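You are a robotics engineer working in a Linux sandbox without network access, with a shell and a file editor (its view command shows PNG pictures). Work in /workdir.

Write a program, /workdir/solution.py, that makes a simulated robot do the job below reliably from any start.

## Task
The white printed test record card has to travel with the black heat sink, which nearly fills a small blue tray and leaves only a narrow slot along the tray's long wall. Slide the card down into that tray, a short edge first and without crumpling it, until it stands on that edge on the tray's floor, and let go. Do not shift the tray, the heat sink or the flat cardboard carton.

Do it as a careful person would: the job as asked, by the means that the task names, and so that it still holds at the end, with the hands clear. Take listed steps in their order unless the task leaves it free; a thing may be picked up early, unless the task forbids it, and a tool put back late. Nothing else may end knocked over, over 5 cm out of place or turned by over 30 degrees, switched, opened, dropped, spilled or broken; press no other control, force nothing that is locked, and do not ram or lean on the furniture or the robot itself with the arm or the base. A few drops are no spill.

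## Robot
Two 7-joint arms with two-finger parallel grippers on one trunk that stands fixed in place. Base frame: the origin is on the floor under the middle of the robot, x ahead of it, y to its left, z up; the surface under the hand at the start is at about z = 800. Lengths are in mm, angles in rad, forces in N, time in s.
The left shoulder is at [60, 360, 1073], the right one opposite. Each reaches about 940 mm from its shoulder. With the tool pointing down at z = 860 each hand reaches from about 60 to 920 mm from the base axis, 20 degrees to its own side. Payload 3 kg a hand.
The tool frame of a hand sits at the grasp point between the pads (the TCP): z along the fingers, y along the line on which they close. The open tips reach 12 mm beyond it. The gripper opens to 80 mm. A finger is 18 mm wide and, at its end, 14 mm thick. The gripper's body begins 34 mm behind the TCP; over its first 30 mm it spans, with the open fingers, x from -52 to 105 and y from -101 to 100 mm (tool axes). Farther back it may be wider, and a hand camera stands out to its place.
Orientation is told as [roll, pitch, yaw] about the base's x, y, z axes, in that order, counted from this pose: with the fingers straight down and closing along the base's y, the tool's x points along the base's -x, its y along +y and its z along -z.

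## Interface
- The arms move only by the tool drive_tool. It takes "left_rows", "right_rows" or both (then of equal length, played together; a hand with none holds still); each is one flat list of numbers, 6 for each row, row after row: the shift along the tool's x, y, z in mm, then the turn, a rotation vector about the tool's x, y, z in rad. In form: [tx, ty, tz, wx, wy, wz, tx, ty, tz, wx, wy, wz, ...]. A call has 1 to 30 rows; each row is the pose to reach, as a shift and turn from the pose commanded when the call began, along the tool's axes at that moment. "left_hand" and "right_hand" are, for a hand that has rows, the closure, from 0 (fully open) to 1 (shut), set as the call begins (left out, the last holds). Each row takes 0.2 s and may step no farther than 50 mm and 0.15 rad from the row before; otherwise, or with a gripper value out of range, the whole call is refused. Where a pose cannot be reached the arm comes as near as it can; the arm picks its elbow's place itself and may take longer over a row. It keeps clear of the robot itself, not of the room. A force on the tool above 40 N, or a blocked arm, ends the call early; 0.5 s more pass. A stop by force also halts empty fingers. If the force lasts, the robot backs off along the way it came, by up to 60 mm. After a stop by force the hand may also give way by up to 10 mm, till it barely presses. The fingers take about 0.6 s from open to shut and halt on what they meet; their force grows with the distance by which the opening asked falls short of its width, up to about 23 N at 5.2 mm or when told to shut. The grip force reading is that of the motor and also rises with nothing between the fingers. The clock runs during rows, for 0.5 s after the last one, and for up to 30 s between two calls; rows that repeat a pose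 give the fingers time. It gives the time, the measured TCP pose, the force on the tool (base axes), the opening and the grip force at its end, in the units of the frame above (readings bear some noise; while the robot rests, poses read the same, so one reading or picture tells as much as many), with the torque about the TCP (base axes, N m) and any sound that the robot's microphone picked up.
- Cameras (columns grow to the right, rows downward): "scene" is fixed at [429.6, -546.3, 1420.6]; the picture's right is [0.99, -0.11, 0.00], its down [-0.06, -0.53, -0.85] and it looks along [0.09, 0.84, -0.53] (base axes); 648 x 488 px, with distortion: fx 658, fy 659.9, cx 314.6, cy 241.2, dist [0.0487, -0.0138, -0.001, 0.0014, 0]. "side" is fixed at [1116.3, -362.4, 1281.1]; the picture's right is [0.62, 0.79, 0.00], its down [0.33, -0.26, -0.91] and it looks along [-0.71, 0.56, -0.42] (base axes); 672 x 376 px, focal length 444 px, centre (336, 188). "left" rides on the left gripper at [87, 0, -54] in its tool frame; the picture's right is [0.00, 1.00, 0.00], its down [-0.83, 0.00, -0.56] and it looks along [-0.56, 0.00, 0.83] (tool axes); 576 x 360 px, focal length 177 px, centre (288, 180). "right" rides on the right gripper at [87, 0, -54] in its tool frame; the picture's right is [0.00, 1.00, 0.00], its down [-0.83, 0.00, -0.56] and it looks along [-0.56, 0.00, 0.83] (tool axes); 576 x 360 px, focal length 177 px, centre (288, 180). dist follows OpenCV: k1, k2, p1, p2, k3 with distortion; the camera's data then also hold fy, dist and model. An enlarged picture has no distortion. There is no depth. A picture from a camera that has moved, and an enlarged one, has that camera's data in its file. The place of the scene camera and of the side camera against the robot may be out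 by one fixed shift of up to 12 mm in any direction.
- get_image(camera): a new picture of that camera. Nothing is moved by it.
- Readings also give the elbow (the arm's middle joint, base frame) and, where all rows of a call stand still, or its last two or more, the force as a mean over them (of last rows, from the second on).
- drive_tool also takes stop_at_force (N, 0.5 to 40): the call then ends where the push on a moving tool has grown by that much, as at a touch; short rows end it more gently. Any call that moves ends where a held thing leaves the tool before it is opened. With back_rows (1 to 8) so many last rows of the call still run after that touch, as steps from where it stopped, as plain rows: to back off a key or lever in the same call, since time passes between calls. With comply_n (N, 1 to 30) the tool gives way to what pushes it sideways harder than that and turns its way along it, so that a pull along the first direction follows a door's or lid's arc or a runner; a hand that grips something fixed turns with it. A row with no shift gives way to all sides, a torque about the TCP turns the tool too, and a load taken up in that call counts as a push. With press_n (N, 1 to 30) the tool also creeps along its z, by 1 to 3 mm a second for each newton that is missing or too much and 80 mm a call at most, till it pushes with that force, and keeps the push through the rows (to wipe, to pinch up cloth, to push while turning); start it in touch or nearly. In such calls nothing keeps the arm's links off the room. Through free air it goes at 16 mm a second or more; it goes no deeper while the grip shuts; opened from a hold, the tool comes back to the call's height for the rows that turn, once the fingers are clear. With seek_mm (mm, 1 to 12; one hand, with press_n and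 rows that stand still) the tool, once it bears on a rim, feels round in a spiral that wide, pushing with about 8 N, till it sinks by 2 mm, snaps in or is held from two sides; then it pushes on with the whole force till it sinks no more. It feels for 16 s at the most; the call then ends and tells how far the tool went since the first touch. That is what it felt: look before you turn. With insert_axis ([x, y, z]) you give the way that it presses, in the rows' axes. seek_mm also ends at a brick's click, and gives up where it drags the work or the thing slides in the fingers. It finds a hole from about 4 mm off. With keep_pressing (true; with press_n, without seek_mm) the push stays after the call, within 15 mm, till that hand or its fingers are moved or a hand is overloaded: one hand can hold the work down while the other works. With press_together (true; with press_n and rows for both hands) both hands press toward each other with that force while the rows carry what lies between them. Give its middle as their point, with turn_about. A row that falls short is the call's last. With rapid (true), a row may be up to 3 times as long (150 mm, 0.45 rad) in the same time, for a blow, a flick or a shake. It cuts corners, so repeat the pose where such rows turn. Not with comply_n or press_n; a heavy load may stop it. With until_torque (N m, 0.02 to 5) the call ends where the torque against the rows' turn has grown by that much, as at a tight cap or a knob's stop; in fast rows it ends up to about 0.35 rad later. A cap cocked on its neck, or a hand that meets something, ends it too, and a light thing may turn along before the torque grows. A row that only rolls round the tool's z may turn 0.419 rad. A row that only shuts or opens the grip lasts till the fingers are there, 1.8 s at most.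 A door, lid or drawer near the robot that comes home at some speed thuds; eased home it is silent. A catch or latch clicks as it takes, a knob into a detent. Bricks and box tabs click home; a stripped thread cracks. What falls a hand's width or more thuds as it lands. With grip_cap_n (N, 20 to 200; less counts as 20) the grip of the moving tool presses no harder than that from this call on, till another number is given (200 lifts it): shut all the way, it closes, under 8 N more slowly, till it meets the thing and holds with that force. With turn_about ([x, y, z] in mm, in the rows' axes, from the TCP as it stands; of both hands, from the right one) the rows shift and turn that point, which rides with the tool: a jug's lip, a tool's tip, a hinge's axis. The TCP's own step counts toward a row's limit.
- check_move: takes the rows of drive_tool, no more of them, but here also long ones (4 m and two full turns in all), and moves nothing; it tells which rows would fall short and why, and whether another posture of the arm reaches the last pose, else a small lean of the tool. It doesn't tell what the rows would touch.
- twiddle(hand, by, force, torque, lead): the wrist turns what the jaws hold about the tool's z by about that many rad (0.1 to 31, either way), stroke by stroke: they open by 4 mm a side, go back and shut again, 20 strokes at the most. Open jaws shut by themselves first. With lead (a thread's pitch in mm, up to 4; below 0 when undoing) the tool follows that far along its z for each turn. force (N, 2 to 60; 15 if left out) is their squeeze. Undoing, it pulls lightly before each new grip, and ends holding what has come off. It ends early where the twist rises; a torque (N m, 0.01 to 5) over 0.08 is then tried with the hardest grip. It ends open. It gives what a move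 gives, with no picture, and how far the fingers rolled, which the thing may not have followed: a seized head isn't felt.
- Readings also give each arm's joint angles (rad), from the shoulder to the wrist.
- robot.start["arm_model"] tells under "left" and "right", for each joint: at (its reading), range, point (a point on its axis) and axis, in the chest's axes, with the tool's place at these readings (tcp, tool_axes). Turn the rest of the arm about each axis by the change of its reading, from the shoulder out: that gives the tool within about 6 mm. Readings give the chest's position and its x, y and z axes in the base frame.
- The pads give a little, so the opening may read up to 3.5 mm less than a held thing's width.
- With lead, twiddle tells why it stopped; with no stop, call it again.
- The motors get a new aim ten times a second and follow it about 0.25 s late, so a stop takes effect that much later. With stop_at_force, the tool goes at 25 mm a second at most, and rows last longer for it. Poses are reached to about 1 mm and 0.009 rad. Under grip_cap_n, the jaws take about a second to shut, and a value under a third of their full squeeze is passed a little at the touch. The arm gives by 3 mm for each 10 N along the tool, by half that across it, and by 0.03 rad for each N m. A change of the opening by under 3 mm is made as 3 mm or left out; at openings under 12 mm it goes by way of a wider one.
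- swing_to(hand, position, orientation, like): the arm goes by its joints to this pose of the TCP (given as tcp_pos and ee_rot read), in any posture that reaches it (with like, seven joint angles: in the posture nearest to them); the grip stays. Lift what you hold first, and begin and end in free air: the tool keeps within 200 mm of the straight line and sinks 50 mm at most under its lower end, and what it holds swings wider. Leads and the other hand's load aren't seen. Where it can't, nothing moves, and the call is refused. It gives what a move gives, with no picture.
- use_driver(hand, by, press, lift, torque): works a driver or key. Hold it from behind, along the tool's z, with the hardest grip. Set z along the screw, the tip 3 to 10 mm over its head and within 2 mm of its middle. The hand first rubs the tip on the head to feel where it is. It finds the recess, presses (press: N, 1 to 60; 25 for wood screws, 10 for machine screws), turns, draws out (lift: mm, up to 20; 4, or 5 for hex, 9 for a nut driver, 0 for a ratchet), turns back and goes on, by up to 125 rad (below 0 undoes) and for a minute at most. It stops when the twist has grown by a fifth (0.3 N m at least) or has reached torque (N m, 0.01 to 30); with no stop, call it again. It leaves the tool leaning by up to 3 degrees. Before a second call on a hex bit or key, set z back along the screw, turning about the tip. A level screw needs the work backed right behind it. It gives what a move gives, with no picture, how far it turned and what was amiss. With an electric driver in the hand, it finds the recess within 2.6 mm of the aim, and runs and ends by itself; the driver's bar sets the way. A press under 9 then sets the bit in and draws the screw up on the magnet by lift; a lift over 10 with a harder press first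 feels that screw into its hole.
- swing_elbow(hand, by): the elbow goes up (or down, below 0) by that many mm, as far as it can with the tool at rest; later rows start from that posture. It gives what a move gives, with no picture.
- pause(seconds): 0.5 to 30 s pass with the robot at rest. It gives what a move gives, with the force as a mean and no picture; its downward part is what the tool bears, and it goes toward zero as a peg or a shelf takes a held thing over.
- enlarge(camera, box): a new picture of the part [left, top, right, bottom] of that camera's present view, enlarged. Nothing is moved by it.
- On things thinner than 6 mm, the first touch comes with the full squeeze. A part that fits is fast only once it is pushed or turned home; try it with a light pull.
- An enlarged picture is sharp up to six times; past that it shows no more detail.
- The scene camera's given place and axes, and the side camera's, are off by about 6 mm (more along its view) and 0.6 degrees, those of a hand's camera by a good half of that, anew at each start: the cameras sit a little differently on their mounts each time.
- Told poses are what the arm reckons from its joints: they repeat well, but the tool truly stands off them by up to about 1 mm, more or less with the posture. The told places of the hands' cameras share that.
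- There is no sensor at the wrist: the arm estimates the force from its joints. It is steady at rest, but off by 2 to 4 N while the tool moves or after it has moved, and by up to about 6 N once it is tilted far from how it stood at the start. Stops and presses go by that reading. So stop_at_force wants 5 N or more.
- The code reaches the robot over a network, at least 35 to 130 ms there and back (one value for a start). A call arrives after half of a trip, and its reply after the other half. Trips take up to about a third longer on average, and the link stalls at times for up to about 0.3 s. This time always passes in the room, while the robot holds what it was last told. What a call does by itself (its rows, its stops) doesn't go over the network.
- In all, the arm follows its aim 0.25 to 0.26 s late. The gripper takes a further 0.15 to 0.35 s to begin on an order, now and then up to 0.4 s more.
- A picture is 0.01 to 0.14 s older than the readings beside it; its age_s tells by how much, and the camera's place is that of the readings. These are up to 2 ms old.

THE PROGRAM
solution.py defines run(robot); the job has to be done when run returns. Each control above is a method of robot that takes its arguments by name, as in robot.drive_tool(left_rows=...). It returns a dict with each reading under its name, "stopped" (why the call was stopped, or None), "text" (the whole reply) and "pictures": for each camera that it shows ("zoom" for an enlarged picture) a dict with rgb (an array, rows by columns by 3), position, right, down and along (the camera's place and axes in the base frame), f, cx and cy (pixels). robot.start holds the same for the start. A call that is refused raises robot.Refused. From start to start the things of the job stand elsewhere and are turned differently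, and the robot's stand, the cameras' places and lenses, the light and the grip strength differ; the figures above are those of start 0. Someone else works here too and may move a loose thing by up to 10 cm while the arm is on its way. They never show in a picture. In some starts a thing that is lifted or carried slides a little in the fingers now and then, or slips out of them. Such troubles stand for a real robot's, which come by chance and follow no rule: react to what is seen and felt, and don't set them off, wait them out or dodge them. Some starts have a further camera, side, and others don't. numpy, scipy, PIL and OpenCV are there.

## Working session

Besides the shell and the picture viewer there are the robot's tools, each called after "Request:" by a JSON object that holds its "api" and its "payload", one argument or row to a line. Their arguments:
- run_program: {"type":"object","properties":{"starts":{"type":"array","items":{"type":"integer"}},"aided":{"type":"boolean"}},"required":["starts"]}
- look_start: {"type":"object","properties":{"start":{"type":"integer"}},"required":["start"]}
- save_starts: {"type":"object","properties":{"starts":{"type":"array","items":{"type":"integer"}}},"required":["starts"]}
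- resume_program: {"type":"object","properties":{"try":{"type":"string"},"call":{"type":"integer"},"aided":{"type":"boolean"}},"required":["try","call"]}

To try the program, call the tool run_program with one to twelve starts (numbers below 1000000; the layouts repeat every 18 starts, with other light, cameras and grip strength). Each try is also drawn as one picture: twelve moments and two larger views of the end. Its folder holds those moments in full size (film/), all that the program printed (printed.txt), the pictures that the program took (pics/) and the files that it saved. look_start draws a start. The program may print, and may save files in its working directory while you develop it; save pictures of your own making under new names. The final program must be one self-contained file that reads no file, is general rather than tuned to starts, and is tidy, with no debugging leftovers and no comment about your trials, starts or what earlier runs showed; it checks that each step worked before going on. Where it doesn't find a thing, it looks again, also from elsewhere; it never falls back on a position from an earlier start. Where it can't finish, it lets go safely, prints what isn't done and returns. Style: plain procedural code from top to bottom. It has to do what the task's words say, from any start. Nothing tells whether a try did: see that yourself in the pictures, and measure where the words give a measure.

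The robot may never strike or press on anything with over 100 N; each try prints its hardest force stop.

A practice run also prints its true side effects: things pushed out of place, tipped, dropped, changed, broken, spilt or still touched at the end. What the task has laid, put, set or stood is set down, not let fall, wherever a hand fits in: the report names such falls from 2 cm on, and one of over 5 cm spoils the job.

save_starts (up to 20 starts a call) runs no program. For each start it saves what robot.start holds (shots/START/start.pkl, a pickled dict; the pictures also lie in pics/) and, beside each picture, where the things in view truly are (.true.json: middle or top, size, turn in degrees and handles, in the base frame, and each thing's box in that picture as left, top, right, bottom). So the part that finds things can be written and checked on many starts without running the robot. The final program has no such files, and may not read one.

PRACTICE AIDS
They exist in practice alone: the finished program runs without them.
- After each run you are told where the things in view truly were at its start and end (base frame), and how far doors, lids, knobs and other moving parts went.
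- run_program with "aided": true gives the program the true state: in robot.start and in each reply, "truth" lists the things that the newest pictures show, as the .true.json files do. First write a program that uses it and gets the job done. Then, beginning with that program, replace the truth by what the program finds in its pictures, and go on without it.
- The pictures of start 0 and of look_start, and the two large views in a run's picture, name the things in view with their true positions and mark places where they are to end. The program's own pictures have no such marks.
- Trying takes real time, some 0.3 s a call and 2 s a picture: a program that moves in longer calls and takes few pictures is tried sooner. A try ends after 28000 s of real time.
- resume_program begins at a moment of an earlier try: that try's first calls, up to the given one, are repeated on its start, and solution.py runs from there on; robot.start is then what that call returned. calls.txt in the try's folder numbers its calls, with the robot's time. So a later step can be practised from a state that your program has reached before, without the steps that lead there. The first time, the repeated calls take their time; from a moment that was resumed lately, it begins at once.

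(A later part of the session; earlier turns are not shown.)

```bash
cd /workdir && ls && ls runs && wc -l src/* && cat src/a_head.py src/b_pic.py
```

```text
__pycache__
build.sh
dev.py
e1.py
e2.py
e3.py
e4.py
e5.py
lib.py
lib0.py
mont.py
pics
runs
shots
solution.py
src
start0
summ.py
t1.py
t2.py
t3.py
002_start0
003_start0
004_start0
005_start0
005_start16
006_start0
007_start0
   88 src/a_head.py
  183 src/b_pic.py
   41 src/c2.py
  177 src/c_find.py
  105 src/d_move.py
   56 src/e0_survey.py
  148 src/e_drag.py
   58 src/f_grasp.py
  142 src/g_insert.py
   21 src/h_run.py
   58 src/z_dev.py
   28 src/z_main1.py
 1105 total
"""Stand the test record card in the slot between the heat sink and the wall of its tray.

The card cannot be pinched off the bare bench. It is dragged under the fingertips until a short
edge juts over the bench's front edge, taken there by its faces, stood upright and lowered into
the slot, while the left hand's camera measures card and tray in one picture.

Lengths are in mm, angles in rad. A pose is [x, y, z, roll, pitch, yaw] in the base frame.
A place on a level surface is [x, y, angle of the long side].
"""
import cv2
import numpy as np
from scipy.optimize import least_squares
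from scipy.spatial import cKDTree
from scipy.spatial.transform import Rotation

# The things: length and width, and heights over the bench.
CARD = np.array([148.0, 105.0])
TRAY = np.array([142.0, 98.0])
TRAY_INSIDE = np.array([122.0, 78.0])
SINK = np.array([80.0, 60.0])
CARTON = np.array([200.0, 90.0])
RIM_HEIGHT, SINK_HEIGHT, FLOOR_HEIGHT = 112.0, 108.0, 62.0
BENCH_Z = 800.0

# The robot.
SHOULDER = {"left": np.array([60.0, 360.0, 1073.0]), "right": np.array([60.0, -360.0, 1073.0])}
PARKED = {"left": np.array([400.0, 430, 1130, 0, 0, 0]), "right": np.array([500.0, -300, 1130, 0, 0, 0])}
FREE_YAW = {"left": -0.785, "right": 0.785}  # the middle of the wrist's range, from the arm's heading
FINGERS_DOWN = np.diag([-1.0, 1.0, -1.0])
HAND_CAMERA = np.array([87.0, 0.0, -54.0])
FINGERTIP = 12.7
TRAVEL_Z = BENCH_Z + 190

# The method.
DRAG_FORCE = 17.0
OVERHANG = 44.0  # of the card's short edge over the bench's edge
GRIP_DEPTH = 18.0  # from that edge to the TCP

readings = {}  # the robot's newest readings


class Unfinished(Exception):
    """A step that cannot be done; its text tells which."""


# ---------------------------------------------------------------- geometry

def heading(angle):
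    """The level unit vector, or vectors, at that angle from the base's x."""
    return np.stack([np.cos(angle), np.sin(angle)], axis=-1)


def wrap(angle, period=2 * np.pi):
    return (angle + period / 2) % period - period / 2


def turned(points, angle):
    """Level points or vectors, turned about the vertical."""
    return points[..., :1] * heading(angle) + points[..., 1:] * heading(angle + np.pi / 2)


def box_distance(points, place, size):
    """How far level points lie outside a rectangle; below zero inside it."""
    excess = np.abs(turned(points - place[..., :2], -place[..., 2])) - size / 2
    return np.linalg.norm(np.maximum(excess, 0), axis=-1) + np.minimum(excess.max(axis=-1), 0)


def level_frame(place, z):
    """Origin and axes (as columns) of a level plane through a place."""
    return np.array([place[0], place[1], z]), Rotation.from_euler("z", place[2]).as_matrix()


def tool_axes(pose):
    return Rotation.from_euler("xyz", pose[..., 3:]).as_matrix() @ FINGERS_DOWN


def outline(size, spacing, inset=0.0):
    """Points round a centred rectangle, and the inward normal at each."""
    points, normals = [], []
    for normal in np.array([[1.0, 0], [0, 1], [-1, 0], [0, -1]]):
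        side = normal[::-1]
        half = abs(side @ size) / 2 - inset
        for s in np.linspace(-half, half, int(2 * half / spacing) + 2):
            points.append(-normal * size / 2 + s * side)
            normals.append(normal)
    return np.array(points), np.array(normals)


# ---------------------------------------------------------------- pictures

def project(picture, points):
    """Pixel places of base-frame points; points behind the camera land outside the picture."""
    rays = points - picture["position"]
    depth = np.maximum(rays @ picture["along"], 1e-3)
    x = np.clip(rays @ picture["right"] / depth, -9, 9)
    y = np.clip(rays @ picture["down"] / depth, -9, 9)
    if picture.get("dist") is not None:
        k1, k2, p1, p2, k3 = picture["dist"]
        r2 = np.minimum(x * x + y * y, 1.5)
        gain = 1 + r2 * (k1 + r2 * (k2 + r2 * k3))
        x, y = (x * gain + 2 * p1 * x * y + p2 * (r2 + 2 * x * x),
                y * gain + p1 * (r2 + 2 * y * y) + 2 * p2 * x * y)
    pixels = np.stack([picture["cx"] + picture["f"] * x,
                       picture["cy"] + picture.get("fy", picture["f"]) * y], axis=-1) - 0.5
    pixels[depth <= 1e-3] = -1e4
    return pixels


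def with_free_view(picture, camera):
    """The picture with a mask, "free", of the pixels that the camera's own hand does not cover."""
    free = np.ones(picture["rgb"].shape[:2], np.uint8)
    if camera in SHOULDER:
        axes = tool_axes(np.r_[0, 0, 0, readings[camera + "_ee_rot"]])
        half_gap = readings[camera + "_finger_gap"] / 2
        parts = [[(x, y, z) for x in (-50, 26) for y in (-130, 130) for z in (-31, -60)]]
        for side in (-1, 1):
            for rings in ([(15, -4, 17), (-14, -4, 21)], [(-10, 0, 21), (-40, 3, 35)]):
                parts.append([(x, side * (half_gap + y), z)
                              for z, *ys in rings for y in ys for x in (-13, 14)])
        for part in parts:
            pixels = project(picture, readings[camera + "_tcp_pos"] + np.array(part, float) @ axes.T)
            cv2.fillConvexPoly(free, cv2.convexHull(pixels.astype(np.int32)), 0)
    return dict(picture, free=free)


def sample(picture, frame, points):
    """The colours seen at a 2-D array of points of a plane, and which of them are in free view."""
    origin, axes = frame
    pixels = project(picture, origin + points @ axes[:, :2].T).astype(np.float32)
    colours = cv2.remap(picture["rgb"].astype(np.float32), pixels, None, cv2.INTER_LINEAR,
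                        borderMode=cv2.BORDER_REPLICATE)
    return colours, cv2.remap(picture["free"], pixels, None, cv2.INTER_NEAREST) > 0


def grid(half_x, half_y, step):
    xs, ys = (step * np.arange(-int(half / step), int(half / step) + 1) for half in (half_x, half_y))
    return np.stack(np.meshgrid(xs, ys), axis=-1)


def whiteness(colours):
    return colours.min(axis=-1)


def blueness(colours):
    return colours[..., 2] - colours[..., :2].max(axis=-1)


def bright_blue(colours):
    return colours[..., 2] - 0.6 * colours[..., :2].max(axis=-1)


def greyness(colours):
    return 2 * whiteness(colours) - colours[..., 2]


def shrink(mask, pixels):
    return cv2.erode(mask.astype(np.uint8), np.ones((2 * pixels + 1,) * 2, np.uint8)) > 0


def gradients(image, sigma):
    smooth = cv2.GaussianBlur(image, (0, 0), sigma)
    return np.stack(np.gradient(smooth)[::-1], axis=-1)


def stencil(points, angle, step):
    """A correlation kernel that averages a map over these points, turned by the angle."""
    half = int(np.linalg.norm(points, axis=-1).max() / step) + 1
    cells = np.rint(turned(points, angle) / step).astype(int) + half
    kernel = np.zeros((2 * half + 1,) * 2, np.float32)
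    np.add.at(kernel, (cells[:, 1], cells[:, 0]), 1 / len(points))
    return kernel


def average_over(image, points, angle, step):
    return cv2.filter2D(image.astype(np.float32), -1, stencil(points, angle, step),
                        borderType=cv2.BORDER_CONSTANT)


def take_picture(robot, camera):
    return with_free_view(robot.get_image(camera=camera)["pictures"][camera], camera)


def close_up(robot, camera, view, points):
    """A new picture, enlarged to the part of the camera's unchanged view that holds these points."""
    pixels = np.clip(project(view, points), 0, view["rgb"].shape[1::-1])
    box = [int(edge) for edge in (*pixels.min(axis=0), *pixels.max(axis=0))]
    if min(box[2] - box[0], box[3] - box[1]) < 20:
        return take_picture(robot, camera)
    return with_free_view(robot.enlarge(camera=camera, box=box)["pictures"]["zoom"], camera)


def moved_frame(frame, shift, angle):
    origin, axes = frame
    return origin + axes @ shift, axes @ Rotation.from_euler("z", angle).as_matrix()


def match_edges(picture, frame, points, normals, feature, reach, angles):
    """The frame, shifted within `reach` and turned by one of the angles, in which most of a flat
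    outline lies on edges at which the feature rises along its normals."""
    step = 1.5
    half = np.linalg.norm(points, axis=1).max() + reach
    plane = grid(half, half, step)
    colours, free = sample(picture, frame, plane)
    slope = gradients(feature(colours), 1.0) * shrink(free, 2)[..., None]
    best = -np.inf, frame
    for angle in angles:
        score = 0
        for turn in np.arange(4) * np.pi / 2:
            side = points[normals @ heading(turn) > 0.5]
            if len(side):
                rise = np.tanh(np.maximum(slope @ heading(angle + turn), 0) / 8)
                score = score + len(side) * average_over(rise, side, angle, step)
        score[np.abs(plane).max(axis=-1) > reach] = 0
        cell = np.unravel_index(score.argmax(), score.shape)
        if score[cell] > best[0]:
            best = score[cell], moved_frame(frame, np.r_[plane[cell], 0], angle)
    return best[1]


def fit_edges(picture, frame, points, normals, feature, ranges, free_depth=False):
    """Shift and turn a flat outline in its plane till it lies on the picture's edges.

    The feature rises along the normals; `ranges` are the search widths of the passes. With
    free_depth the plane may shift along its normal too. Gives the new frame and which points have
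    found their edge.
    """
    for reach in ranges:
        offsets = np.arange(-reach - 3, reach + 3.1, 0.25)
        tangents = turned(normals, np.pi / 2)
        strips = [sample(picture, frame, (points + s * tangents)[:, None] + offsets[:, None] * normals[:, None])
                  for s in (-1.5, -0.5, 0.5, 1.5)]
        profiles = np.mean([feature(colours) for colours, _ in strips], axis=0)
        seen = np.all([free[:, len(offsets) // 2 - 12:len(offsets) // 2 + 13] for _, free in strips], axis=(0, 2))
        rise = np.gradient(cv2.GaussianBlur(profiles, (15, 1), 2.0), 0.25, axis=1)
        rise *= np.all([free for _, free in strips], axis=0)
        peak = (rise * np.exp(-0.5 * (offsets / reach) ** 2))[:, 12:-12].argmax(axis=1) + 12
        window = peak[:, None] + np.arange(-6, 7)
        near = np.take_along_axis(rise, window, axis=1)
        weight = np.maximum(near - 0.5 * near.max(axis=1, keepdims=True), 0) + 1e-9
        shift = (weight * offsets[window]).sum(axis=1) / weight.sum(axis=1)
        found = seen & (near.max(axis=1) > 2.5)
        if found.sum() < 10:
            return frame, np.zeros_like(found)
        origin, axes = frame
        eye = (picture["position"] - origin) @ axes
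        hits = points + shift[:, None] * normals

        def misfit(change):
            on_plane = hits + (eye[:2] - hits) * change[3] / eye[2]
            return np.sum((turned(on_plane - change[:2], -change[2] / 100) - points) * normals, axis=1)

        stiffness = np.array([0.02, 0.02, 0.02, 0.05 if free_depth else 100])
        change = np.zeros(4)
        for scale in (reach / 2, 0.6):
            change = least_squares(lambda c: np.r_[misfit(c)[found], stiffness * c], change,
                                   loss="cauchy", f_scale=scale).x
        frame = moved_frame(frame, change[[0, 1, 3]], change[2] / 100)
    return frame, found & (np.abs(misfit(change)) < 1.2)


def side_support(normals, found):
    """For a rectangle's four sides, the share of each that has found its edge."""
    sides = [normals @ heading(k * np.pi / 2) > 0.5 for k in range(4)]
    return np.array([found[side].sum() / max(side.sum(), 1) for side in sides])


def frame_place(frame):
    origin, axes = frame
    return np.array([origin[0], origin[1], np.arctan2(axes[1, 0], axes[0, 0])])
```

```bash
cd /workdir && cat src/c_find.py src/d_move.py
```

```text
# ---------------------------------------------------------------- finding the things

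def spot_bench(pictures):
    """The bench's front edge as a place whose angle points along it to the right, and the
    distances from there to the bench's left (below zero) and right end.

    The top is much brighter than the floor. Its front edge is the longest such step that has the
    right shoulder on its dark side; the ends are sought square to it.
    """
    shoulder = SHOULDER["right"][:2]
    points = grid(750, 750, 4.0) + [640, 510]
    steps = []
    for picture in pictures:
        colours, free = sample(picture, level_frame([*shoulder, 0], BENCH_Z), points)
        light = np.log(whiteness(colours) + 20)
        slope = gradients(light, 1.0)
        strength = np.linalg.norm(slope, axis=-1)
        broad = np.sum(gradients(light, 6.0) * slope, axis=-1) / (strength + 1e-6)
        edge = shrink(free, 3) & (strength > 0.07) & (broad > 0.02) & (blueness(colours) < 25)
        steps.append((points[edge], slope[edge]))

    def longest_edge(views, angle, low, high):
        """The weight and offset of the strongest straight edge that brightens toward the angle."""
        places, slopes = (np.concatenate(part) for part in zip(*views))
        rise = slopes @ heading(angle)
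        square = rise > 0.94 * np.linalg.norm(slopes, axis=1)
        offsets = np.arange(low, high, 2.0)
        votes = np.histogram(places[square] @ heading(angle), offsets, weights=rise[square])[0]
        votes = cv2.GaussianBlur(votes.astype(np.float32)[None], (0, 0), 1.5)[0]
        return votes.max(), offsets[votes.argmax()] + 1

    inward = max(np.radians(np.arange(-20, 100, 0.25)),
                 key=lambda angle: sum(longest_edge([view], angle, 300, 850)[0] for view in steps))
    front = longest_edge(steps, inward, 300, 850)
    left = longest_edge(steps, inward - np.pi / 2, -900, 0)
    right = longest_edge(steps, inward + np.pi / 2, -1000, -200)
    if front[0] < 5:
        return None
    return dict(edge=np.r_[shoulder + front[1] * heading(inward), inward - np.pi / 2],
                left=left[1] if left[0] > 2 else -900.0, right=-right[1] if right[0] > 2 else 1000.0)


def on_bench(bench, points):
    """Level points as distances along the bench's front edge and inward from it."""
    return turned(points - bench["edge"][:2], -bench["edge"][2])


def from_bench(bench, points):
    return turned(np.asarray(points, float), bench["edge"][2]) + bench["edge"][:2]


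def refine_edge(picture, bench, along):
    """The bench with its front edge trued up on a close picture of the stretch about `along`."""
    points = np.stack([np.arange(-220.0, 221, 5), np.zeros(89)], axis=1)
    normals = np.tile([0.0, 1.0], (len(points), 1))
    frame = level_frame([*from_bench(bench, [along, 0]), bench["edge"][2]], BENCH_Z)
    frame, found = fit_edges(picture, frame, points, normals, whiteness, (14, 4))
    place = frame_place(frame)
    if found.sum() < 30 or abs(wrap(place[2] - bench["edge"][2])) > 0.07:
        return bench
    return dict(bench, edge=np.r_[place[:2] - along * heading(place[2]), place[2]])


def spot_tray(picture, centre, reach):
    """The score and place of the best match for a blue rim round a dark grey middle."""
    step = 4.0
    points = grid(reach, reach, step)
    colours, free = sample(picture, level_frame([*centre, 0], BENCH_Z + RIM_HEIGHT), points)
    blue = free & (blueness(colours) > 20 + 0.2 * colours[..., 2])
    dark = free & ~blue & (colours.max(axis=-1) < 150)
    rim = outline((TRAY + TRAY_INSIDE) / 2, step)[0]
    around = outline(TRAY + 20, step)[0]
    middle = grid(*(SINK / 2 - 8), step).reshape(-1, 2)
    best = 0.0, None
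    for angle in np.radians(np.arange(-90, 90, 5)):
        score = (average_over(blue, rim, angle, step) ** 2 * average_over(dark, middle, angle, step)
                 * (1 - 0.5 * average_over(blue, around, angle, step)))
        cell = np.unravel_index(score.argmax(), score.shape)
        if score[cell] > best[0]:
            best = score[cell], np.r_[points[cell] + centre, angle]
    return best


def fit_tray(picture, guess):
    """The frame of the tray's rim as this picture has it, or None where it is not near the guess."""
    outer, inner = outline(TRAY, 3.0, inset=3), outline(TRAY_INSIDE, 3.0, inset=11)
    points, normals = np.r_[outer[0], inner[0]], np.r_[outer[1], -inner[1]]
    frame = level_frame(guess, BENCH_Z + RIM_HEIGHT)
    frame = match_edges(picture, frame, points, normals, bright_blue, 25, np.radians(np.arange(-6, 7, 1.5)))
    frame, found = fit_edges(picture, frame, points, normals, bright_blue, (3, 2, 1.5), free_depth=True)
    support = side_support(normals, found)
    if support.min() < 0.15 or support.mean() < 0.45 or abs(frame[0][2] - BENCH_Z - RIM_HEIGHT) > 14:
        return None
    return frame


def fit_sink(picture, rim):
    """How far the heat sink's middle lies beside the middle of the tray's rim, or None."""
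    points, normals = outline(SINK - 1, 3.0, inset=3)
    frame = moved_frame(rim, [0, 0, SINK_HEIGHT - RIM_HEIGHT], 0)
    frame = match_edges(picture, frame, points, normals, greyness, 12, [0.0])
    frame, found = fit_edges(picture, frame, points, normals, greyness, (3, 2))
    aside = (frame[0] - rim[0]) @ rim[1][:, 1]
    return aside if found.mean() > 0.4 and 2 < abs(aside) < 10.5 else None


def fit_upright_card(picture, guess, reach, swing, hidden=0.0):
    """The frame (x down its length) of an upright card as this picture has it, and the share of
    its edges that is found. Its lowest `hidden` mm are inside the tray."""
    points, normals = outline(CARD, 3.0, inset=3)
    shown = points[:, 0] <= CARD[0] / 2 - hidden
    points, normals = points[shown], normals[shown]
    frame = match_edges(picture, guess, points, normals, whiteness, reach, np.arange(-swing, swing + 0.01, 0.025))
    frame, found = fit_edges(picture, frame, points, normals, whiteness, (3, 2, 1.5), free_depth=not hidden)
    ends, sides = (side_support(normals, found)[first::2] for first in (0, 1))
    return frame, found.mean() * (ends.max() > 0.25) * (sides.max() > 0.5)


def spot_card(picture, centre, reach):
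    """The score and place of the best match for a pale, sharp-edged card lying on the bench."""
    step = 3.0
    points = grid(reach, reach, step)
    colours, free = sample(picture, level_frame([*centre, 0], BENCH_Z), points)
    white = whiteness(colours)
    pale = ~free | ((white > 0.7 * colours.max(axis=-1)) & (white > 110))
    slope = (gradients(white, 0.8) - gradients(white, 3.0)) * shrink(free, 2)[..., None]
    border, normals = outline(CARD, step, inset=4)
    face = grid(*(CARD / 2 - 6), 2 * step).reshape(-1, 2)
    best = 0.0, None
    for angle in np.radians(np.arange(-90, 90, 4)):
        sides = []
        for turn in np.arange(4) * np.pi / 2:
            rise = slope @ heading(angle + turn) - 0.5 * np.abs(slope @ heading(angle + turn + np.pi / 2))
            side = border[normals @ heading(turn) > 0.5]
            sides.append(average_over(np.tanh(np.maximum(rise, 0) / 3), side, angle, step))
        score = np.tensordot([0.25, 0.375, 0.25, 0.125], np.sort(sides, axis=0), 1)
        score *= average_over(pale, face, angle, step) ** 2
        cell = np.unravel_index(score.argmax(), score.shape)
        if score[cell] > best[0]:
            best = score[cell], np.r_[points[cell] + centre, angle]
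    return best


def fit_lying_card(picture, guess):
    """The exact place of a card that lies near the guess, or None where its edges are not there."""
    points, normals = outline(CARD, 4.0, inset=4)
    frame, found = fit_edges(picture, level_frame(guess, BENCH_Z), points, normals, whiteness, (9, 4), free_depth=True)
    support = np.sort(side_support(normals, found))
    if support[1] < 0.25 or support.mean() < 0.45 or abs(frame[0][2] - BENCH_Z) > 12:
        return None
    return frame_place(frame)


def find_clutter(picture, bench, tray, card):
    """Level points at which something other than card, tray and carton breaks the smooth bench top."""
    step = 2.0
    points = grid(450, 450, step) + card[:2]
    colours, free = sample(picture, level_frame([0, 0, 0], BENCH_Z), points)
    light = np.log(cv2.GaussianBlur(whiteness(colours), (0, 0), 0.8) + 20)
    dent = cv2.morphologyEx(light, cv2.MORPH_BLACKHAT, np.ones((7, 7), np.uint8))
    stack = np.array([[*(tray[:2] + corner), z] for size, z in ((CARTON, 0), (CARTON, FLOOR_HEIGHT), (TRAY, RIM_HEIGHT))
                      for corner in turned(outline(size + 30, 500)[0], tray[2])]) + [0, 0, BENCH_Z]
    eye = picture["position"]
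    cast = eye[:2] + (stack[:, :2] - eye[:2]) * (eye[2] - BENCH_Z) / (eye[2] - stack[:, 2:])
    hidden = np.zeros(free.shape, np.uint8)
    cv2.fillConvexPoly(hidden, cv2.convexHull(((cast - points[0, 0]) / step).astype(np.int32)), 1)
    open_top = shrink(free, 4) & (hidden == 0) & (box_distance(points, card, CARD) > 6) & (bench_margin(bench, points) > 20)
    low, tall = open_top & (dent > 0.22), open_top & (blueness(colours) > 45)
    return [np.unique(np.rint(points[mask] / 10), axis=0) * 10 for mask in (low | tall, tall)]


def bench_margin(bench, points):
    """How far level points lie inside the bench's front edge and ends."""
    along, inward = np.moveaxis(on_bench(bench, points), -1, 0)
    return np.minimum(inward, np.minimum(along - bench["left"], bench["right"] - along))


# ---------------------------------------------------------------- moving the arms

def middle_yaw(hand, position):
    """The yaw at which the wrist is in the middle of its range, with the tool at that position."""
    offset = position[..., :2] - SHOULDER[hand][:2]
    return np.arctan2(offset[..., 1], offset[..., 0]) + FREE_YAW[hand]


def unwound(hand, pose):
    """The pose with its yaw counted within the wrist's range."""
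    middle = middle_yaw(hand, pose)
    return np.r_[pose[:5], middle + wrap(pose[5] - middle)]


def hand_pose(hand):
    return unwound(hand, np.r_[readings[hand + "_tcp_pos"], readings[hand + "_ee_rot"]])


def in_reach(hand, poses):
    """Whether the arm reaches these poses without stretching, folding or rolling to its ends."""
    fingers = tool_axes(poses.reshape(-1, 6))[:, :, 2].reshape(poses.shape[:-1] + (3,))
    flange = poses[..., :3] - 207 * fingers - SHOULDER[hand]
    axial = np.sum(flange * fingers, axis=-1)
    stretch = np.hypot(axial, np.linalg.norm(flange - axial[..., None] * fingers, axis=-1) - 88)
    return (stretch > 280) & (stretch < 703) & (np.abs(poses[..., 5] - middle_yaw(hand, poses)) < 2.6)


def in_steps(poses, step, turn):
    """The poses after the first, with enough between them that none is over `step` or `turn` from the last."""
    steps = []
    for a, b in zip(poses, poses[1:]):
        count = int(max(np.linalg.norm(b[:3] - a[:3]) / step, np.abs(b[3:] - a[3:]).sum() / turn)) + 1
        steps += list(np.linspace(a, b, count + 1)[1:])
    return steps


def kept_in_reach(hand, waypoints):
    """A way through free air from where the hand is, drawn toward the shoulder where it would stretch the arm."""
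    way = in_steps([hand_pose(hand)] + list(waypoints), 40, 0.12)
    for index, pose in enumerate(way[:-1]):
        back = SHOULDER[hand][:2] - pose[:2]
        options = pose + np.arange(0, 200, 5)[:, None] * np.r_[back / np.linalg.norm(back), 0, 0, 0, 0]
        way[index] = options[in_reach(hand, options).argmax()]
    return way


def drive(robot, hand, waypoints, step=45.0, turn=0.13, gap=None, rest=0, **options):
    """Move a hand through poses, by at most `step` and `turn` a row. Gives why it stopped, or None."""
    poses = in_steps([hand_pose(hand)] + list(waypoints), step, turn)
    poses = np.array(poses + poses[-1:] * rest)
    if gap is not None:
        options[hand + "_hand"] = 1 - gap / 80
    begin = hand_pose(hand)
    for part in np.array_split(poses, (len(poses) + 29) // 30):
        axes = tool_axes(begin)
        rows = np.c_[(part[:, :3] - begin[:3]) @ axes, Rotation.from_matrix(axes.T @ tool_axes(part)).as_rotvec()]
        readings.update(robot.drive_tool(**{hand + "_rows": rows.ravel().tolist()}, **options))
        if readings["stopped"]:
            return readings["stopped"]
        begin = part[-1]
    return None


def has_arrived(hand, pose, within=4.0):
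    now = hand_pose(hand)
    angle = Rotation.from_matrix(tool_axes(now).T @ tool_axes(pose)).magnitude()
    return np.linalg.norm(now[:3] - pose[:3]) < within and angle < within / 100


def raised(pose, by):
    return pose + [0, 0, by, 0, 0, 0]


def travel(robot, hand, pose, gap=None):
    """Take an empty hand to a pose by a way over everything on the bench. Tells whether it got there."""
    now = hand_pose(hand)
    way = [raised(end, TRAVEL_Z - end[2]) for end in (now, pose) if end[2] < TRAVEL_Z - 20]
    for _ in range(2):
        drive(robot, hand, kept_in_reach(hand, way + [pose]), gap=gap)
        if readings["stopped"] or has_arrived(hand, pose):
            break
        way = []
    return has_arrived(hand, pose)


def viewing_pose(hand, eye, target):
    """The pose that puts the hand's camera at `eye`, with the target clear above the fingers."""
    sight = target - eye
    pitch = 0.42 - np.arctan2(np.hypot(*sight[:2]), -sight[2])
    pose = np.array([0, 0, 0, 0, pitch, np.arctan2(sight[1], sight[0])])
    pose[:3] = eye - tool_axes(pose) @ HAND_CAMERA
    return unwound(hand, pose)


def overhead_pose(hand, target, facing, height):
    """A pose that looks down on the target, drawn toward the shoulder as far as the reach demands."""
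    back = SHOULDER[hand][:2] - target[:2]
    for retreat in range(0, 500, 20):
        eye = target[:2] - 0.35 * height * heading(facing) + retreat * back / np.linalg.norm(back)
        pose = viewing_pose(hand, np.r_[eye, target[2] + height], target)
        if in_reach(hand, pose):
            break
    return pose
```

```bash
cd /workdir && cat src/e0_survey.py src/e_drag.py src/f_grasp.py
```

```text
# ---------------------------------------------------------------- looking round

def best_spot(spot, pictures, centre, reach):
    """The best place that `spot` finds in the pictures, or None; it stops at a clear match."""
    best = 0.5, None
    for picture in pictures:
        best = max(best, spot(picture, centre, reach), key=lambda match: match[0])
        if best[0] > 0.8:
            break
    return best[1]


def survey(robot):
    """The bench and the rough places of tray and card, from the first pictures or from new viewpoints."""
    pictures = {camera: with_free_view(picture, camera) for camera, picture in robot.start["pictures"].items()}
    ahead = np.array([700.0, 50.0])
    bench = tray = card = None
    for yaw in (0.0, 0.7, -0.7, None):
        in_order = [pictures[camera] for camera in ("left", "scene", "right", "side") if camera in pictures]
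        bench = bench or spot_bench([pictures[hand] for hand in SHOULDER])
        tray = best_spot(spot_tray, in_order, ahead, 550) if tray is None else tray
        card = best_spot(spot_card, in_order, ahead, 550) if card is None else card
        if yaw is None or (bench and tray is not None and card is not None):
            break
        for hand, side in (("left", 250), ("right", -200)):
            travel(robot, hand, np.array([520, side, 1130, 0, -0.15, yaw]))
        pictures = {camera: take_picture(robot, camera) for camera in pictures}
    if not bench or tray is None:
        raise Unfinished("the bench and the tray are not to be seen")
    return bench, tray, from_bench(bench, [250, 150]) if card is None else card[:2]


def rim_corners(tray, margin):
    corners = tray[:2] + turned(outline(TRAY + 2 * margin, 500)[0], tray[2])
    return np.c_[corners, np.full(len(corners), BENCH_Z + RIM_HEIGHT)]


def measure_tray(robot, bench, guess):
    """The tray's place, turned so that its y runs from the slot to the heat sink, and the y of
    the heat sink's face at the slot. The left hand looks from above."""
    for turn, height in ((0, 200), (0, 240), (-np.pi / 2, 220), (np.pi / 4, 260)):
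        target = np.r_[guess[:2], BENCH_Z + RIM_HEIGHT]
        travel(robot, "left", overhead_pose("left", target, bench["edge"][2] + turn, height), 80)
        view = take_picture(robot, "left")
        place = best_spot(spot_tray, [view], guess[:2], 300)
        if place is None:
            continue
        guess = place
        picture = close_up(robot, "left", view, rim_corners(guess, 25))
        rim = fit_tray(picture, guess)
        aside = None if rim is None else fit_sink(picture, rim)
        if aside is not None:
            return frame_place(rim) + [0, 0, np.pi * (aside < 0)], abs(aside) - SINK[1] / 2
    raise Unfinished("the slot beside the heat sink is not to be seen")


# ---------------------------------------------------------------- dragging the card to the edge

def card_on_bench(bench, card):
    """The card's middle along and inward of the front edge, and its turn from square to that edge."""
    return np.r_[on_bench(bench, card[:2]), wrap(card[2] - bench["edge"][2] - np.pi / 2, np.pi)]


def grasp_stretch(bench, tray):
    """The stretch of the front edge at which the right hand has room to take the card from the side."""
    carton_end = on_bench(bench, tray[:2] + turned(outline(CARTON, 500)[0], tray[2]))[:, 0].max()
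    low = min(max(carton_end + 125, 190), bench["right"] - 75)
    return low, min(max(low + 40, 320), bench["right"] - 75)


def ready_to_grasp(bench, tray, card):
    along, inward, askew = card_on_bench(bench, card)
    low, high = grasp_stretch(bench, tray)
    return low - 15 < along < high + 30 and abs(CARD[0] / 2 - inward - OVERHANG - 2) < 8 and abs(askew) < 0.12


def plan_route(bench, tray, card, clutter):
    """Places for the card, closely spaced: it goes by a corner to a free spot, turns square to
    the edge there, and goes out over the edge. The route is short and keeps clear of other things."""
    along, inward, askew = card_on_bench(bench, card)
    low, high = grasp_stretch(bench, tray)
    out = CARD[0] / 2 - OVERHANG
    keys = []
    for goal in np.linspace(low, high, 4):
        spot = [goal, out + 45 * abs(np.sin(askew))]
        for corner in [np.array(spot)] + list(grid(250, 150, 50).reshape(-1, 2) + [goal, 220]):
            keys.append([[along, inward, askew], [*corner, askew], [*spot, askew], [*spot, 0], [goal, out, 0]])
    keys = np.array(keys)
    lengths = np.linalg.norm(np.diff(keys, axis=1) * [1, 1, 100], axis=-1)
    keys = np.concatenate([from_bench(bench, keys[..., :2]), keys[..., 2:] + card[2] - askew], axis=-1)
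    places = np.linspace(keys[:, :-1], keys[:, 1:], 9, axis=2)[:, :, 1:]
    rim = places[..., None, :2] + turned(outline(CARD, 25)[0], places[..., None, 2])
    crowding = 3 * np.maximum(25 - box_distance(rim, tray, CARTON).min(axis=-1), 0)
    crowding += 0.3 * np.maximum(125 - box_distance(places[..., :2], tray, CARTON), 0)
    if len(clutter):
        crowding += 2 * np.maximum(15 - box_distance(clutter, places[..., None, :], CARD).min(axis=-1), 0)
    best = np.sum(lengths * (1 + crowding.mean(axis=-1) / 10), axis=1).argmin()
    legs = [np.linspace(a, b, int(length / 12) + 2)[1:] for a, b, length in zip(keys[best], keys[best, 1:], lengths[best]) if length > 0.5]
    return np.concatenate([card[None]] + legs)


def pressing_poses(route, holds):
    """Tool poses, by hold and place on the route. A hold is where the fingertips press, in the
    card's axes, the tool's yaw from the card's and its pitch."""
    pitch = holds[:, None, 3]
    yaw = route[:, 2] + holds[:, None, 2]
    forward = FINGERTIP * np.sin(pitch) - 8 * np.sign(pitch) * np.cos(pitch)
    position = route[:, :2] + turned(holds[:, None, :2], route[:, 2]) + forward[..., None] * heading(yaw)
    z = BENCH_Z + FINGERTIP * np.cos(pitch) + 8 * np.abs(np.sin(pitch))
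    return np.stack(np.broadcast_arrays(position[..., 0], position[..., 1], z, 0, pitch, yaw), axis=-1)


def plan_drag(bench, tray, route, tall):
    """The hand, finger gap and hold that take the card farthest along the route, and how many of its places."""
    holds = np.array([[a, b, yaw - route[0, 2], pitch] for a in range(-54, 55, 18) for b in range(-36, 37, 18)
                      for yaw in route[0, 2] % (np.pi / 12) + np.arange(-15, 17) * np.pi / 12 for pitch in (0, 0.25, 0.48)])
    body = outline(np.array([157.0, 202.0]), 35)[0] - [26.5, 0]
    turning = np.abs(route[:, 2] - route[0, 2]) > 0.02
    best = -np.inf, None
    for hand, gap in ((hand, gap) for hand in ("right", "left") for gap in (62.0, 16.0)):
        tips = holds[:, None, :2] + (gap / 2 + 7) * np.array([[-1], [1]]) * heading(holds[:, None, 2] + np.pi / 2)
        on_card = -box_distance(tips, np.zeros(3), CARD).max(axis=1)
        usable = (on_card > 13) & in_reach(hand, pressing_poses(route[:1], holds))[:, 0]
        if not usable.any():
            continue
        poses = pressing_poses(route, holds[usable])
        tips = route[:, None, :2] + turned(tips[usable, None], route[:, None, 2])
        hull = poses[..., None, :2] + turned(body, poses[..., None, 5])
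        room = box_distance(hull, tray, CARTON).min(axis=-1)
        if len(tall):
            room = np.minimum(room, cKDTree(tall).query(hull, distance_upper_bound=60)[0].min(axis=-1))
        good = in_reach(hand, poses) & (room > 12) & (bench_margin(bench, tips).min(axis=-1) > 16)
        good &= ~turning | (gap > 50)
        count = np.cumprod(good, axis=1).sum(axis=1)
        merit = (count - 3 * (hand == "left") - 3 * holds[usable, 3] - 1.0 * (gap < 50) + np.minimum(on_card[usable], 20) / 40
                 + np.minimum(room.min(axis=1), 40) / 40 - 0.2 * np.abs(poses[:, 0, 5] - hand_pose(hand)[5]))
        merit[count < 2] = -np.inf
        if merit.max() > best[0]:
            best = merit.max(), (hand, gap, holds[usable][merit.argmax()], count[merit.argmax()])
    if best[1] is None:
        raise Unfinished("no hand can press on the card where it lies")
    return best[1]


def lies_at(robot, hand, card):
    """Whether that hand's camera sees the card still in its place."""
    seen = fit_lying_card(take_picture(robot, hand), card)
    return seen is not None and np.linalg.norm(seen[:2] - card[:2]) < 10 and abs(wrap(seen[2] - card[2])) < 0.08


def drag_card(robot, bench, tray, card, clutter, tall):
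    """One stroke of the fingertips along the card's route. Gives where the card should be after it."""
    route = plan_route(bench, tray, card, clutter)
    hand, gap, hold, count = plan_drag(bench, tray, route, tall)
    poses = pressing_poses(route[:count], hold[None])[0]
    other = "left" if hand == "right" else "right"
    if not has_arrived(other, PARKED[other], 20):
        travel(robot, other, PARKED[other])
    if travel(robot, hand, raised(poses[0], 30), gap) and lies_at(robot, hand, card):
        drive(robot, hand, [raised(poses[0], 8)], step=12)
        touched = drive(robot, hand, [raised(poses[0], -8)], step=4, stop_at_force=6)
        if touched and abs(hand_pose(hand)[2] - poses[0, 2]) < 5 and lies_at(robot, hand, card):
            poses[:, 2] = hand_pose(hand)[2]
            press = dict(press_n=DRAG_FORCE)
            if hold[3]:
                press["insert_axis"] = (-tool_axes(poses[0])[2]).tolist()
            drive(robot, hand, [poses[0]], rest=3, **press)
            drive(robot, hand, poses[1:], step=14, turn=0.07, **press)
            card = route[count - 1]
    drive(robot, hand, [raised(hand_pose(hand), 30)], step=15)
    if hand == "left":
        travel(robot, hand, PARKED[hand])
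    return card


def look_for_card(robot, bench, guess):
    """The card's place and the picture that shows it: near the guess at first, then anywhere."""
    for facing in bench["edge"][2] + np.array([0, np.pi / 2, np.pi]):
        for _ in range(2):
            travel(robot, "right", overhead_pose("right", np.r_[guess[:2], BENCH_Z], facing, 250), 80)
            picture = take_picture(robot, "right")
            score, place = spot_card(picture, guess[:2], 260)
            card = fit_lying_card(picture, place) if score > 0.3 else None
            if card is not None:
                return card, picture
            pictures = [picture, take_picture(robot, "scene"), take_picture(robot, "left")]
            place = best_spot(spot_card, pictures, from_bench(bench, [100, 250]), 600)
            if place is None:
                break
            guess = place
    raise Unfinished("the card is not to be seen on the bench")


def bring_card_to_edge(robot, bench, tray, guess):
    """Drag the card till a short edge juts over the front edge. Gives the trued bench and the card's place."""
    for _ in range(8):
        card, picture = look_for_card(robot, bench, guess)
        bench = refine_edge(picture, bench, np.clip(card_on_bench(bench, card)[0], *grasp_stretch(bench, tray)))
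        if ready_to_grasp(bench, tray, card):
            return bench, card
        guess = drag_card(robot, bench, tray, card, *find_clutter(picture, bench, tray, card))
    raise Unfinished("the card does not follow the fingers to the bench's edge")


# ---------------------------------------------------------------- taking the card

def holding_pose(bench, card, rise=0.0, lift=0.0, ahead=0.0):
    """The right hand's pose on the card's jutting end, with the card risen by an angle about its
    far edge, and that edge lifted and moved inward."""
    inward = card[2] - card_on_bench(bench, card)[2]
    inward = card[2] + wrap(bench["edge"][2] + np.pi / 2 - inward)
    length = CARD[0] - GRIP_DEPTH
    position = card[:2] + (CARD[0] / 2 + ahead - length * np.cos(rise)) * heading(inward)
    return unwound("right", np.r_[position, BENCH_Z + lift + length * np.sin(rise), np.pi / 2 - rise, 0, inward - np.pi / 2])


def rising_way(bench, card):
    """The poses that stand the card up with its far edge low over the bench."""
    return [holding_pose(bench, card, rise, 25 + 15 * rise, 20 * rise) for rise in np.linspace(0, np.pi / 2, 15)]


def withdraw_from_edge(robot, bench, card):
    """Take the open, level right hand back from the bench's edge and turn it down again above it."""
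    way = [holding_pose(bench, card, 0, 0, -55), holding_pose(bench, card, 0, 130, -55), holding_pose(bench, card, 0.8, 120, -55)]
    drive(robot, "right", way, gap=40)


def take_card(robot, bench, card):
    """Pinch the jutting end of the card by its faces. Tells whether the fingers have shut there."""
    above, before, grip = (holding_pose(bench, card, 0, lift, ahead) for lift, ahead in ((90, -55), (0, -55), (0, 0)))
    drive(robot, "right", [holding_pose(bench, card, 0.8, 120, -55), raised(above, 40), above], gap=40)
    if not has_arrived("right", above):
        raise Unfinished("the right hand does not get level with the card")
    if lies_at(robot, "right", card):
        drive(robot, "right", [before], step=30)
        if has_arrived("right", before):
            drive(robot, "right", [grip], step=10, stop_at_force=9)
        if has_arrived("right", grip):
            drive(robot, "right", [grip], gap=0, rest=5)
            if readings["right_finger_gap"] < 3:
                return True
    withdraw_from_edge(robot, bench, card)
    return False


def carry(robot, waypoints):
    """Carry the card through free air. Tells whether it got there without a stop."""
    return not drive(robot, "right", kept_in_reach("right", waypoints), step=25)


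def lay_back(robot, bench, card):
    """Lay the held card on the bench as it was taken, and let go."""
    way = rising_way(bench, card)[::-1]
    now = hand_pose("right")
    height = max(now[2], BENCH_Z + RIM_HEIGHT + 35 + CARD[0] - GRIP_DEPTH) if now[3] < 0.3 else now[2]
    way = [pose for pose in way if pose[3] >= now[3] - 0.3]
    carry(robot, [raised(now, height - now[2]), raised(way[0], max(height - way[0][2], 0))] + way)
    drive(robot, "right", [holding_pose(bench, card, 0, 1)], step=5, stop_at_force=7)
    drive(robot, "right", [hand_pose("right")], gap=40, rest=5)
    withdraw_from_edge(robot, bench, card)
```

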